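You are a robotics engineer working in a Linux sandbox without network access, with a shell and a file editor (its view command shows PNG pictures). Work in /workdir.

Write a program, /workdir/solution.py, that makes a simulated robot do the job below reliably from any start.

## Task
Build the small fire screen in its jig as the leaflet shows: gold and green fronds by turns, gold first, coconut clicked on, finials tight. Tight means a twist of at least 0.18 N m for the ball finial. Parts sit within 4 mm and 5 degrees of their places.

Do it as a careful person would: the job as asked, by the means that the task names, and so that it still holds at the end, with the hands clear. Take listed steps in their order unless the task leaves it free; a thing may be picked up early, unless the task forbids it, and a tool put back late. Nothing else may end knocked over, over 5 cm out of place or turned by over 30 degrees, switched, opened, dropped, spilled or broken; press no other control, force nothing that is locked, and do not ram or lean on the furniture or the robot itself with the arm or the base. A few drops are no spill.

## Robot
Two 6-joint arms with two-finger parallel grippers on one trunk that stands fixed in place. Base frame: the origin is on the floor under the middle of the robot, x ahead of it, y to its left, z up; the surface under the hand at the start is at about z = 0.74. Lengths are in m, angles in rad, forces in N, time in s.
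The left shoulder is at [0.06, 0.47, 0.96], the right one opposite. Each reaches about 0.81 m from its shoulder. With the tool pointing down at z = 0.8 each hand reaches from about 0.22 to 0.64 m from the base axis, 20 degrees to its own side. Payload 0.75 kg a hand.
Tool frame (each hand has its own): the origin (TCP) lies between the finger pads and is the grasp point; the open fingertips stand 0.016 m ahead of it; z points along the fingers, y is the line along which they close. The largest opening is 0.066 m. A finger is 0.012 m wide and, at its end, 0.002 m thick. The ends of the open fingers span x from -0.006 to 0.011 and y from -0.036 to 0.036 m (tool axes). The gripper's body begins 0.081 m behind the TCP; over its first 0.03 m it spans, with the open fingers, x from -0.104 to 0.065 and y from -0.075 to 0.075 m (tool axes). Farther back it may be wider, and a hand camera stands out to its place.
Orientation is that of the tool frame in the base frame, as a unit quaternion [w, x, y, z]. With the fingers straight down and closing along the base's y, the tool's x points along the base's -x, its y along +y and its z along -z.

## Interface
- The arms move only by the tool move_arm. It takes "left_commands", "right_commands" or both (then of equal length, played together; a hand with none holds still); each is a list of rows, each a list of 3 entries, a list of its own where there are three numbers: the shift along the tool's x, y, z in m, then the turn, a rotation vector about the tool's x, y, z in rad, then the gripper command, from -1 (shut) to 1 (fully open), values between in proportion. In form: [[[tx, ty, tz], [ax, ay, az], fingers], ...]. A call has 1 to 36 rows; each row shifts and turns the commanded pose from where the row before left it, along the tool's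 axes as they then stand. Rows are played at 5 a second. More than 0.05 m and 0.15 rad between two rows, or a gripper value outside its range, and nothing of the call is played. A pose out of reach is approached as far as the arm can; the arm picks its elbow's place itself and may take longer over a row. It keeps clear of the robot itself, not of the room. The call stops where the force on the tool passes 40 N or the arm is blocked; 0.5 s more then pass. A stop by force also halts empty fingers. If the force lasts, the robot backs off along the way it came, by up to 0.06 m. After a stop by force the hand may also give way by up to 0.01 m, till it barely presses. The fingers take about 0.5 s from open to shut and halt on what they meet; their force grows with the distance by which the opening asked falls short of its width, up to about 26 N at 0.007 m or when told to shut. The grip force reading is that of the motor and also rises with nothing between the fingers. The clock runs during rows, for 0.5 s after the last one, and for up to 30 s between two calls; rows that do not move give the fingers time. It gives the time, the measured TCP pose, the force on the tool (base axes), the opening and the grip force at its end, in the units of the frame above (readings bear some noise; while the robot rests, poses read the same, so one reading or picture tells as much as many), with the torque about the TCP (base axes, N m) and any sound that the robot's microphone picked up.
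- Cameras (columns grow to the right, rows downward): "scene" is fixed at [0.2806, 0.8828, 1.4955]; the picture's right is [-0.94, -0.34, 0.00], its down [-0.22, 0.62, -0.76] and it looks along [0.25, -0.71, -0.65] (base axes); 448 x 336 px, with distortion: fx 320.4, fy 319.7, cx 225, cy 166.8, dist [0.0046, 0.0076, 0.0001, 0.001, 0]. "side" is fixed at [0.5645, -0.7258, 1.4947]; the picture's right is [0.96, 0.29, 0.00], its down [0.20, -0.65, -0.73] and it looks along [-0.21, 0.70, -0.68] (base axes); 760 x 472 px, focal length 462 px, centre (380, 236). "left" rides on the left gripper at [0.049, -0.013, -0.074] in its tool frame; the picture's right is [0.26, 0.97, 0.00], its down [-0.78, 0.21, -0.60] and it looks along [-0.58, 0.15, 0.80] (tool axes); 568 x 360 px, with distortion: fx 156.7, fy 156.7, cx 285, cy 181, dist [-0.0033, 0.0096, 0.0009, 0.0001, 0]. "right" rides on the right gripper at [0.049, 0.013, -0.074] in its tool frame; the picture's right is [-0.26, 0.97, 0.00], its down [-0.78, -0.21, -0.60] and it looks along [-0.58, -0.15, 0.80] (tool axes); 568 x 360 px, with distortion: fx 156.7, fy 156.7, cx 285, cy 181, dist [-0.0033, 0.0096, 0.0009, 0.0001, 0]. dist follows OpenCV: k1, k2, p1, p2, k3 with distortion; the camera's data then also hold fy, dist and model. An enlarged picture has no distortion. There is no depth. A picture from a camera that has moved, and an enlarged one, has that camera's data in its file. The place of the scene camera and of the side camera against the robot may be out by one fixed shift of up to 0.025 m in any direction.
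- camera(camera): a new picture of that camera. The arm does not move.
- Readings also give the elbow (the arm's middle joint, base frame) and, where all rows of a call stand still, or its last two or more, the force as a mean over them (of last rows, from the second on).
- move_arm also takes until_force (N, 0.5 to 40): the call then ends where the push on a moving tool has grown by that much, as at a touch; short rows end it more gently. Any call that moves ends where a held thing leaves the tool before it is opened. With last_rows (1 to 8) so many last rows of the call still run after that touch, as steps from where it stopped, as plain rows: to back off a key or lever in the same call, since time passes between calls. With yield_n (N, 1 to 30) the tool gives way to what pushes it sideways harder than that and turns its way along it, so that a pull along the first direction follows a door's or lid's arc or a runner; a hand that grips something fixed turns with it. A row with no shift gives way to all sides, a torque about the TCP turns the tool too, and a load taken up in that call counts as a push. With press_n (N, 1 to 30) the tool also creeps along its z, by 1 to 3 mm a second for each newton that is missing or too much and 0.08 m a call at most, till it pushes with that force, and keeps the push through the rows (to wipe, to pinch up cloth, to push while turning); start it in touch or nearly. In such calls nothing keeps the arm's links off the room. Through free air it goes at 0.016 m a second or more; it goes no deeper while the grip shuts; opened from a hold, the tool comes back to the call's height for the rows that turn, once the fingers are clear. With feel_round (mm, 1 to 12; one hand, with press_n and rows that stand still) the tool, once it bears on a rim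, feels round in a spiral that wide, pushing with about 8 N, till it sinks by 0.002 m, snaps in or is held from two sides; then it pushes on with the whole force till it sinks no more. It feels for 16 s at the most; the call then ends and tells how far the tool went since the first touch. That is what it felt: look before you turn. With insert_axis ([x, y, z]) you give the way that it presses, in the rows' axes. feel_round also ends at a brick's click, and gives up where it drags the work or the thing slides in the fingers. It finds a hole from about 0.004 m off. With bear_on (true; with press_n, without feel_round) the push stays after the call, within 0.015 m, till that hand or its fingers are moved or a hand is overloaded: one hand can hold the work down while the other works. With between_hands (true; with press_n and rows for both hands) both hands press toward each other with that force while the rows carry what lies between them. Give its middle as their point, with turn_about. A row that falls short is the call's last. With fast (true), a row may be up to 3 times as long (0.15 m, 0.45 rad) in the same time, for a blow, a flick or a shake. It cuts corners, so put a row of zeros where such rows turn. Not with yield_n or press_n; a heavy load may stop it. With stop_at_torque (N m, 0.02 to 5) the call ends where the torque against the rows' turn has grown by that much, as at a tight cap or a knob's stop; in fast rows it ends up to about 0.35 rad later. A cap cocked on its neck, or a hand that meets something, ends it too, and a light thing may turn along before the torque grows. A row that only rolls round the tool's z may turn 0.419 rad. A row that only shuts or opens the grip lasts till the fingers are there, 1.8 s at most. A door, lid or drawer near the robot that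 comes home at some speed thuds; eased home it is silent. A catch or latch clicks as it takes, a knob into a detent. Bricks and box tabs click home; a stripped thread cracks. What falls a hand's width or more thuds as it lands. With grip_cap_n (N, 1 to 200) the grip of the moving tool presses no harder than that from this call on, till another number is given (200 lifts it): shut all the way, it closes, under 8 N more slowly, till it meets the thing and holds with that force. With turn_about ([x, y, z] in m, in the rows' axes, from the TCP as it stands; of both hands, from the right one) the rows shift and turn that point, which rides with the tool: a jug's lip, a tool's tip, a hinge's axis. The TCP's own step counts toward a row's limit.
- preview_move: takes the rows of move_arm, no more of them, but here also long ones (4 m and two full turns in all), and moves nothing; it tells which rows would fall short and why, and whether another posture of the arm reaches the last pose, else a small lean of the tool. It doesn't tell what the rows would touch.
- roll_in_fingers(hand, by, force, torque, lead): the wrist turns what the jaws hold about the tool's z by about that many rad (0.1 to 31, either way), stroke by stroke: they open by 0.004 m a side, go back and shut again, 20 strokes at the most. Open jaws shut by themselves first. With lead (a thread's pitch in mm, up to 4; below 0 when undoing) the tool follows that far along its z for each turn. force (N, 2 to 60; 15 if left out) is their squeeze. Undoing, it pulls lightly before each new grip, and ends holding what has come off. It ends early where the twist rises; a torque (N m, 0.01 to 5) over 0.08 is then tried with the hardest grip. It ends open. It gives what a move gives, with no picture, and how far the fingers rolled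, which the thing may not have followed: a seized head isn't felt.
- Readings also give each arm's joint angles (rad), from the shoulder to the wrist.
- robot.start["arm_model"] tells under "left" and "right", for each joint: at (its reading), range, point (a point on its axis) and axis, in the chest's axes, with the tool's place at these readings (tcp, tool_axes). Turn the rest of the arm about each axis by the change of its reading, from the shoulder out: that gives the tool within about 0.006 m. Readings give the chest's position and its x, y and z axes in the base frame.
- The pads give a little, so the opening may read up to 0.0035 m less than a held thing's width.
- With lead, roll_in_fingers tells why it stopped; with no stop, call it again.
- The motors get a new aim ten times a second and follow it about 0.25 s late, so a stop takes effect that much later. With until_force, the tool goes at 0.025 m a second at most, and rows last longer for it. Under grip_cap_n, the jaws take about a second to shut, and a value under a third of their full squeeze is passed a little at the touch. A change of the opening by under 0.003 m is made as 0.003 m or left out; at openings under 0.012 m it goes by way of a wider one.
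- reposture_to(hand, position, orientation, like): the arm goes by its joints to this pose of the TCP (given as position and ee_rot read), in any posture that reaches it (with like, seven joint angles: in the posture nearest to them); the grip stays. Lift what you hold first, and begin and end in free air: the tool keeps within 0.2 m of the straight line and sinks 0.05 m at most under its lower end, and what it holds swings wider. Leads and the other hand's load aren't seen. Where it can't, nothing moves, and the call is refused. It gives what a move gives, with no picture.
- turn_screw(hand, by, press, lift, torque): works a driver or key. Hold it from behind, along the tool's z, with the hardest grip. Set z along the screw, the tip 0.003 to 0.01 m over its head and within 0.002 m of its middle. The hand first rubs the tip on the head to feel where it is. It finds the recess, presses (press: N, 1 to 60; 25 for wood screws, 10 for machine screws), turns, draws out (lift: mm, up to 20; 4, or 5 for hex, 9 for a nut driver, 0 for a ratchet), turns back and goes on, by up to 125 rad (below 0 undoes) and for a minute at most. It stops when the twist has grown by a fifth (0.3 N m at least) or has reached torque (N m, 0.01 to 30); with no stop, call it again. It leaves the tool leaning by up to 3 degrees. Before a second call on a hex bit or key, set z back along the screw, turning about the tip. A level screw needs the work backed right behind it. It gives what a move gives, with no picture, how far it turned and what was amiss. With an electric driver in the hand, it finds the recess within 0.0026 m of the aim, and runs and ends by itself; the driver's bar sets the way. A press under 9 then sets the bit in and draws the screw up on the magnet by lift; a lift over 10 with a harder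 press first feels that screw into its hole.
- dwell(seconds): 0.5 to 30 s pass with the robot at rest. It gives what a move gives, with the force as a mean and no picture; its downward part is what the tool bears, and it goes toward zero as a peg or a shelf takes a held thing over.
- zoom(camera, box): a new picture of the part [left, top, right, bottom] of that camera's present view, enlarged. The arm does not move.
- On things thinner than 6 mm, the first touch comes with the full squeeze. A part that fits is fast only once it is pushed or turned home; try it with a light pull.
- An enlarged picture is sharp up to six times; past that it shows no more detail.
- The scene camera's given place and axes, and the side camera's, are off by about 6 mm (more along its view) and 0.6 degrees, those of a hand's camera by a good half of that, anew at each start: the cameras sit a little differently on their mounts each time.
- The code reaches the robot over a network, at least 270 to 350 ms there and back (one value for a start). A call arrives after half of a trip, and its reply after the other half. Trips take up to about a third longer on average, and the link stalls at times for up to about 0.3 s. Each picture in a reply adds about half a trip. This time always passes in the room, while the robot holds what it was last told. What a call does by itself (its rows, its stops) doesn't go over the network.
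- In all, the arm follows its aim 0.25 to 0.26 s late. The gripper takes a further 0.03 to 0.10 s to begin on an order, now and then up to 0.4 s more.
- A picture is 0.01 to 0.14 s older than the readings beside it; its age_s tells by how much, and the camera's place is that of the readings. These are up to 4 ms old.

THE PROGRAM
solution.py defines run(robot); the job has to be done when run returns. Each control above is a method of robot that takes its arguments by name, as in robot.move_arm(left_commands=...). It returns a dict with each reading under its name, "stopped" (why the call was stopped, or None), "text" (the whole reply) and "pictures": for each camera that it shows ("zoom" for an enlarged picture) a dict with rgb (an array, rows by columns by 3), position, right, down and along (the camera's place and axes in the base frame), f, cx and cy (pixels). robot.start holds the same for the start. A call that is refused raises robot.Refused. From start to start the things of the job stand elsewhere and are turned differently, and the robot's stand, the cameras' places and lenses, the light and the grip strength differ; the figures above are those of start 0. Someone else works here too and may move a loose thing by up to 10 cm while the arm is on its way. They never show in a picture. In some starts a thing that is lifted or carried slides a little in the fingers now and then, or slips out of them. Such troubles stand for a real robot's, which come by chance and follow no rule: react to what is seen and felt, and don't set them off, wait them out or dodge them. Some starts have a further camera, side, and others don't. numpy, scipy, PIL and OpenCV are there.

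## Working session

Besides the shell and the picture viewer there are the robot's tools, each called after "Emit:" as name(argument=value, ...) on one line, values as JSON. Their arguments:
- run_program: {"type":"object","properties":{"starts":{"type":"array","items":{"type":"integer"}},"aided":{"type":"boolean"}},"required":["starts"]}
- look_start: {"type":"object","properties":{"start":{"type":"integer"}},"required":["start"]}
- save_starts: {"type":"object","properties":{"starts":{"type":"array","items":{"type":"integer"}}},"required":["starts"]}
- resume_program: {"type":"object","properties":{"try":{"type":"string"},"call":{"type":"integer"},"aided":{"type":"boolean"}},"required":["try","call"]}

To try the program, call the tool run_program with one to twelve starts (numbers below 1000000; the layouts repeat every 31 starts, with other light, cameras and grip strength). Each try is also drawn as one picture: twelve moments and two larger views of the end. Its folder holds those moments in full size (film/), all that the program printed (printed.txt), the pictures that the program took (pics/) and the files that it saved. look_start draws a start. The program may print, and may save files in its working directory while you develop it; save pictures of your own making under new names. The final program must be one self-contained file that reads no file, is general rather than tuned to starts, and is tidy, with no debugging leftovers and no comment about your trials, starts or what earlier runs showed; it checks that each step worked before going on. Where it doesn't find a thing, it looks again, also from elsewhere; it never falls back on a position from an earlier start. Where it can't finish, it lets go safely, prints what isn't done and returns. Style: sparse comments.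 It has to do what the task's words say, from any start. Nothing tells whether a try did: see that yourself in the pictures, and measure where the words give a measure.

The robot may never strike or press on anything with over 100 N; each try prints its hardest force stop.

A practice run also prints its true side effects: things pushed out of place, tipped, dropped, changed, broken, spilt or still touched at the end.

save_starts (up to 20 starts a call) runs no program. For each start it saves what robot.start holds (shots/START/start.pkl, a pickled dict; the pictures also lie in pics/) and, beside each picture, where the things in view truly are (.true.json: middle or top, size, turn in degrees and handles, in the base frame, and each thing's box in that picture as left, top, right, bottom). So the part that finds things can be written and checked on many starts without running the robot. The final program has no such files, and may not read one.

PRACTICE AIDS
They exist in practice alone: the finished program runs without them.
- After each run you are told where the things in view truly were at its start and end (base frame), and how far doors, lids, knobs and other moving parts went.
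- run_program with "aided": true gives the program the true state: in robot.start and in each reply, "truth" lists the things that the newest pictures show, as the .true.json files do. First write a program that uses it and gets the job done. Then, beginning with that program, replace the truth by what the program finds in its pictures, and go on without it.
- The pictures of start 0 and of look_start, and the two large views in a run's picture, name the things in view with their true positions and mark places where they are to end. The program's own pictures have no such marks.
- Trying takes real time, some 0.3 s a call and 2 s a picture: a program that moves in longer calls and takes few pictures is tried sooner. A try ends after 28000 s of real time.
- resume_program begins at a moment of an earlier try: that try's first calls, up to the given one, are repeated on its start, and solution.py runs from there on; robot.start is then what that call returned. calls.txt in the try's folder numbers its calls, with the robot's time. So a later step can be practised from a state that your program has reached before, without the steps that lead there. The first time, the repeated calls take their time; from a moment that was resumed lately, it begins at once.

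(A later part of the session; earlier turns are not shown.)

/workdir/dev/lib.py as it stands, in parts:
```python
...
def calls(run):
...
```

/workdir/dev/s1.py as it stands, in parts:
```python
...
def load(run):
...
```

View /workdir/start0/pics/000_side.png

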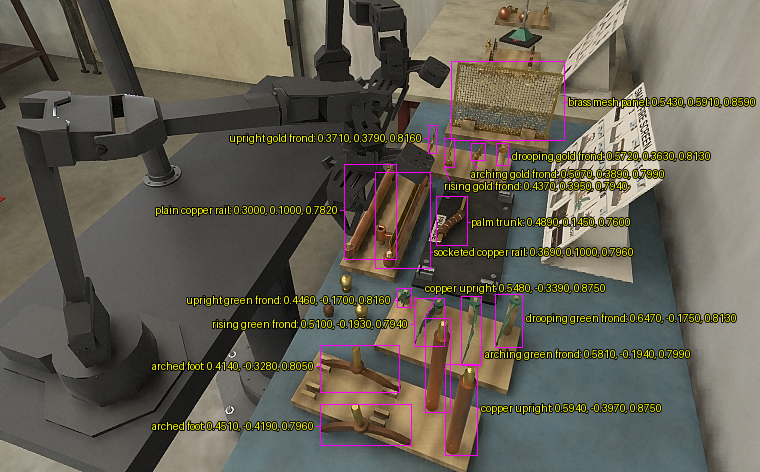

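```bash
cd /workdir; ls pics runs | head -80; cat dev/s3.py dev/s5.py; python -c "
import json;d=json.load(open('shots/0/pics/000_side.true.json'));print(type(d));
for t in (d if isinstance(d,list) else d.values()): print(t)" | cut -c1-300
```

```text
pics:

runs:
003_start4
004_start0
004_start1
004_start2
004_start3
005_start0
005_start1
005_start12
005_start13
005_start2
005_start3
005_start5
005_start6
006_start0
006_start1
006_start2
006_start3
006_start5
007_start31
007_start32
007_start33
007_start34
007_start35
007_start36
007_start37
007_start38
007_start39
007_start40
007_start41
007_start42
from s1 import *
ims=[]
for s in sys.argv[1:]:
    S,N,arms,V,cs=load('007_start'+s); survey(S,N,arms,V,0); t=time.time(); clues=S.clues(V); L=[]; NOTE[0]=lambda *a:L.append(a)
    for n in 'trunk foot foot finial finial coconut'.split():
        b=Part(S.belief,n,SH[n]); S.bodies.append(b); S.find(b,clues,.5,60)
        tr=[np.array(t['centre']) for t in cs[0]['r']['truth'] if n in t['name']]; e=min([norm(c-b.middle)*1e3 for c in tr]+[99*bool(tr)]); a=L[-1]
        if not b.found or e>10 or max(x[0] for x in a[2])<.7 or (not tr and tilt_of(b.pose)>.3): print(s,*a[1:2],*a[2],a[3],b.middle*1e3,round(tilt_of(b.pose)/DEG),round(e,1))
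    pickle.dump(([(v.rgb,v.f,v.centre,v.frame.pose) for v in V],N['jig'].pose),open(f'/tmp/v{s}.pkl','wb'))
cv2.imwrite('../v/a.png',tile([labimg(c.labels)[:250] for c in clues[:4]],2))
from s1 import *
for s in sys.argv[1:]:
    S,N,arms,V,cs=load('007_start'+s); survey(S,N,arms,V,0); clues=S.clues(V); NOTE[0]=print
    b=Body(S.belief,'easel',SH['easel']); S.bodies.append(b); S.find(b,clues,.1,60)
    b.loosen(doubt((0,4,1),(5,5,4))); print(S.fit(V,[b],60)[b], b.pose[:3,3]*1e3,Rotation.from_matrix(b.pose[:3,:3]).as_euler('ZYX')/DEG)
cv2.imwrite('../v/a.png',tile([overlay(S,v,[b])[:250] for v in V[:4]],2))
<class 'dict'>
0.0
[{'name': 'socketed copper rail', 'centre': [0.369, 0.1, 0.796], 'size': [0.345, 0.066, 0.044], 'yaw': -90.0, 'tilt': 0, 'foot_top_z': [0.774, 0.818], 'box': [375, 172, 430, 268]}, {'name': 'plain copper rail', 'centre': [0.3, 0.1, 0.782], 'size': [0.345, 0.024, 0.036], 'yaw': -90.0, 'tilt': 0, 'foo
```

```bash
cd /workdir/dev; df -h /workdir | tail -1; du -sh ../runs; time python -c "
from lib import *
print(len(FINGER_BALLS[0]),len(PALM_BALLS[0]))
cs=calls('007_start31')
print({k:v for k,v in cs[0]['r']['pictures']['scene'].items()})
for c in cs:
    if c['name']=='zoom' and c['kw']['camera']=='scene': print(c['kw'],c['r']['pictures'])
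print(cs[2]['r']['text'][:900]); print(cs[0]['r']['truth'][2])
"; cat ms.py | grep -n "def tile" -A8
```

```text
/dev/vda        252G  2.5G   79G   4% /
356M	../runs
53 74
{'position': array([0.3183, 0.9337, 1.4241]), 'right': array([-0.9704, -0.2413,  0.    ]), 'down': array([-0.1439,  0.5786, -0.8028]), 'along': array([ 0.1937, -0.7791, -0.5962]), 'f': 343.6, 'cx': 225.0, 'cy': 166.8, 'fy': 342.9, 'dist': array([0.0046, 0.0076, 0.0001, 0.001 , 0.    ]), 'model': 'radial', 'age_s': 0.109}
{'camera': 'scene', 'box': [0, 52, 324, 336]} {'zoom': {'position': array([0.3183, 0.9337, 1.4241]), 'right': array([-0.9704, -0.2413,  0.    ]), 'down': array([-0.1439,  0.5786, -0.8028]), 'along': array([ 0.1937, -0.7791, -0.5962]), 'f': 402.3, 'cx': 267.8, 'cy': 134.5, 'age_s': 0.11}}
time_s: 3.9
left_position: [0.3003, 0.1996, 1.1522]
left_ee_rot: [0.173, 0.17, 0.97, -0.03]
left_wrist_force: [2.2, -1.9, 2.1]
left_wrist_torque: [0.0, 0.05, 0.03]
left_grip_width: 0.066
left_gripper_force: 0.1
left_joint angles: [0.955, -0.155, 0.0, 1.477, -0.199, 1.529, 0.585]
left_elbow: [0.0669, 0.4601, 1.266]
right_position: [0.3, -0.2005, 1.1518]
right_ee_rot: [0.174, -0.169, 0.97, 0.031]
right_wrist_force: [0.2, 0.8, -1.3]
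right_wrist_torque: [0.11, -0.06, 0.0]
right_grip_width: 0.066
right_gripper_force: 0.0
right_joint angles: [0.951, -0.161, 0.0, 1.484, -0.197, 1.524, 0.586]
right_elbow: [0.0661, -0.4609, 1.2662]
left joints allow a turn about the tool's z of: [3.491, -2.443]
right joints allow a turn about the tool's z of: [2.443, -3.491]
chest position: [0.0001, 0.0002, 0.96]
chest axes: [[1.0, 0.0, 0.0], [0.0, 1.0, 0.0], [0.0, 0.0, 1.0]]
{'name': 'arched foot', 'centre': [0.414, -0.329, 0.805], 'size': [0.024, 0.15, 0.094], 'yaw': -94.0, 'tilt': 0, 'foot_top_z': [0.758, 0.852]}
29:def tile(ims,cols):
30-    H=max(i.shape[0] for i in ims);W=max(i.shape[1] for i in ims); R=(len(ims)+cols-1)//cols
31-    M=np.zeros((R*H,cols*W,3),np.uint8)
32-    for k,i in enumerate(ims): M[k//cols*H:k//cols*H+i.shape[0],k%cols*W:k%cols*W+i.shape[1]]=i
33-    return M
34-if __name__=='__main__':
35-    R='005_start0'
36-    C=fixcam(R,[(9,(.3,-.06,.8),(200,255)),(9,(.39,-.06,.8),(438,309)),(11,(.3,.26,.8),(277,173)),(11,(.39,.26,.8),(476,208)),(19,(.548,-.339,.993),(352,84)),(19,(.594,-.397,.993),(513,363)),(21,(.548,-.339,.758),(189,88)),(21,(.594,-.397,.758),(308,345))])
37-    def b(nm,n,z,*us): print(nm,[back(lp(R,n),C,u,z)[:2].round(4).tolist() for u in us])
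real	0m0.590s
user	0m0.420s
sys	0m0.084s
```

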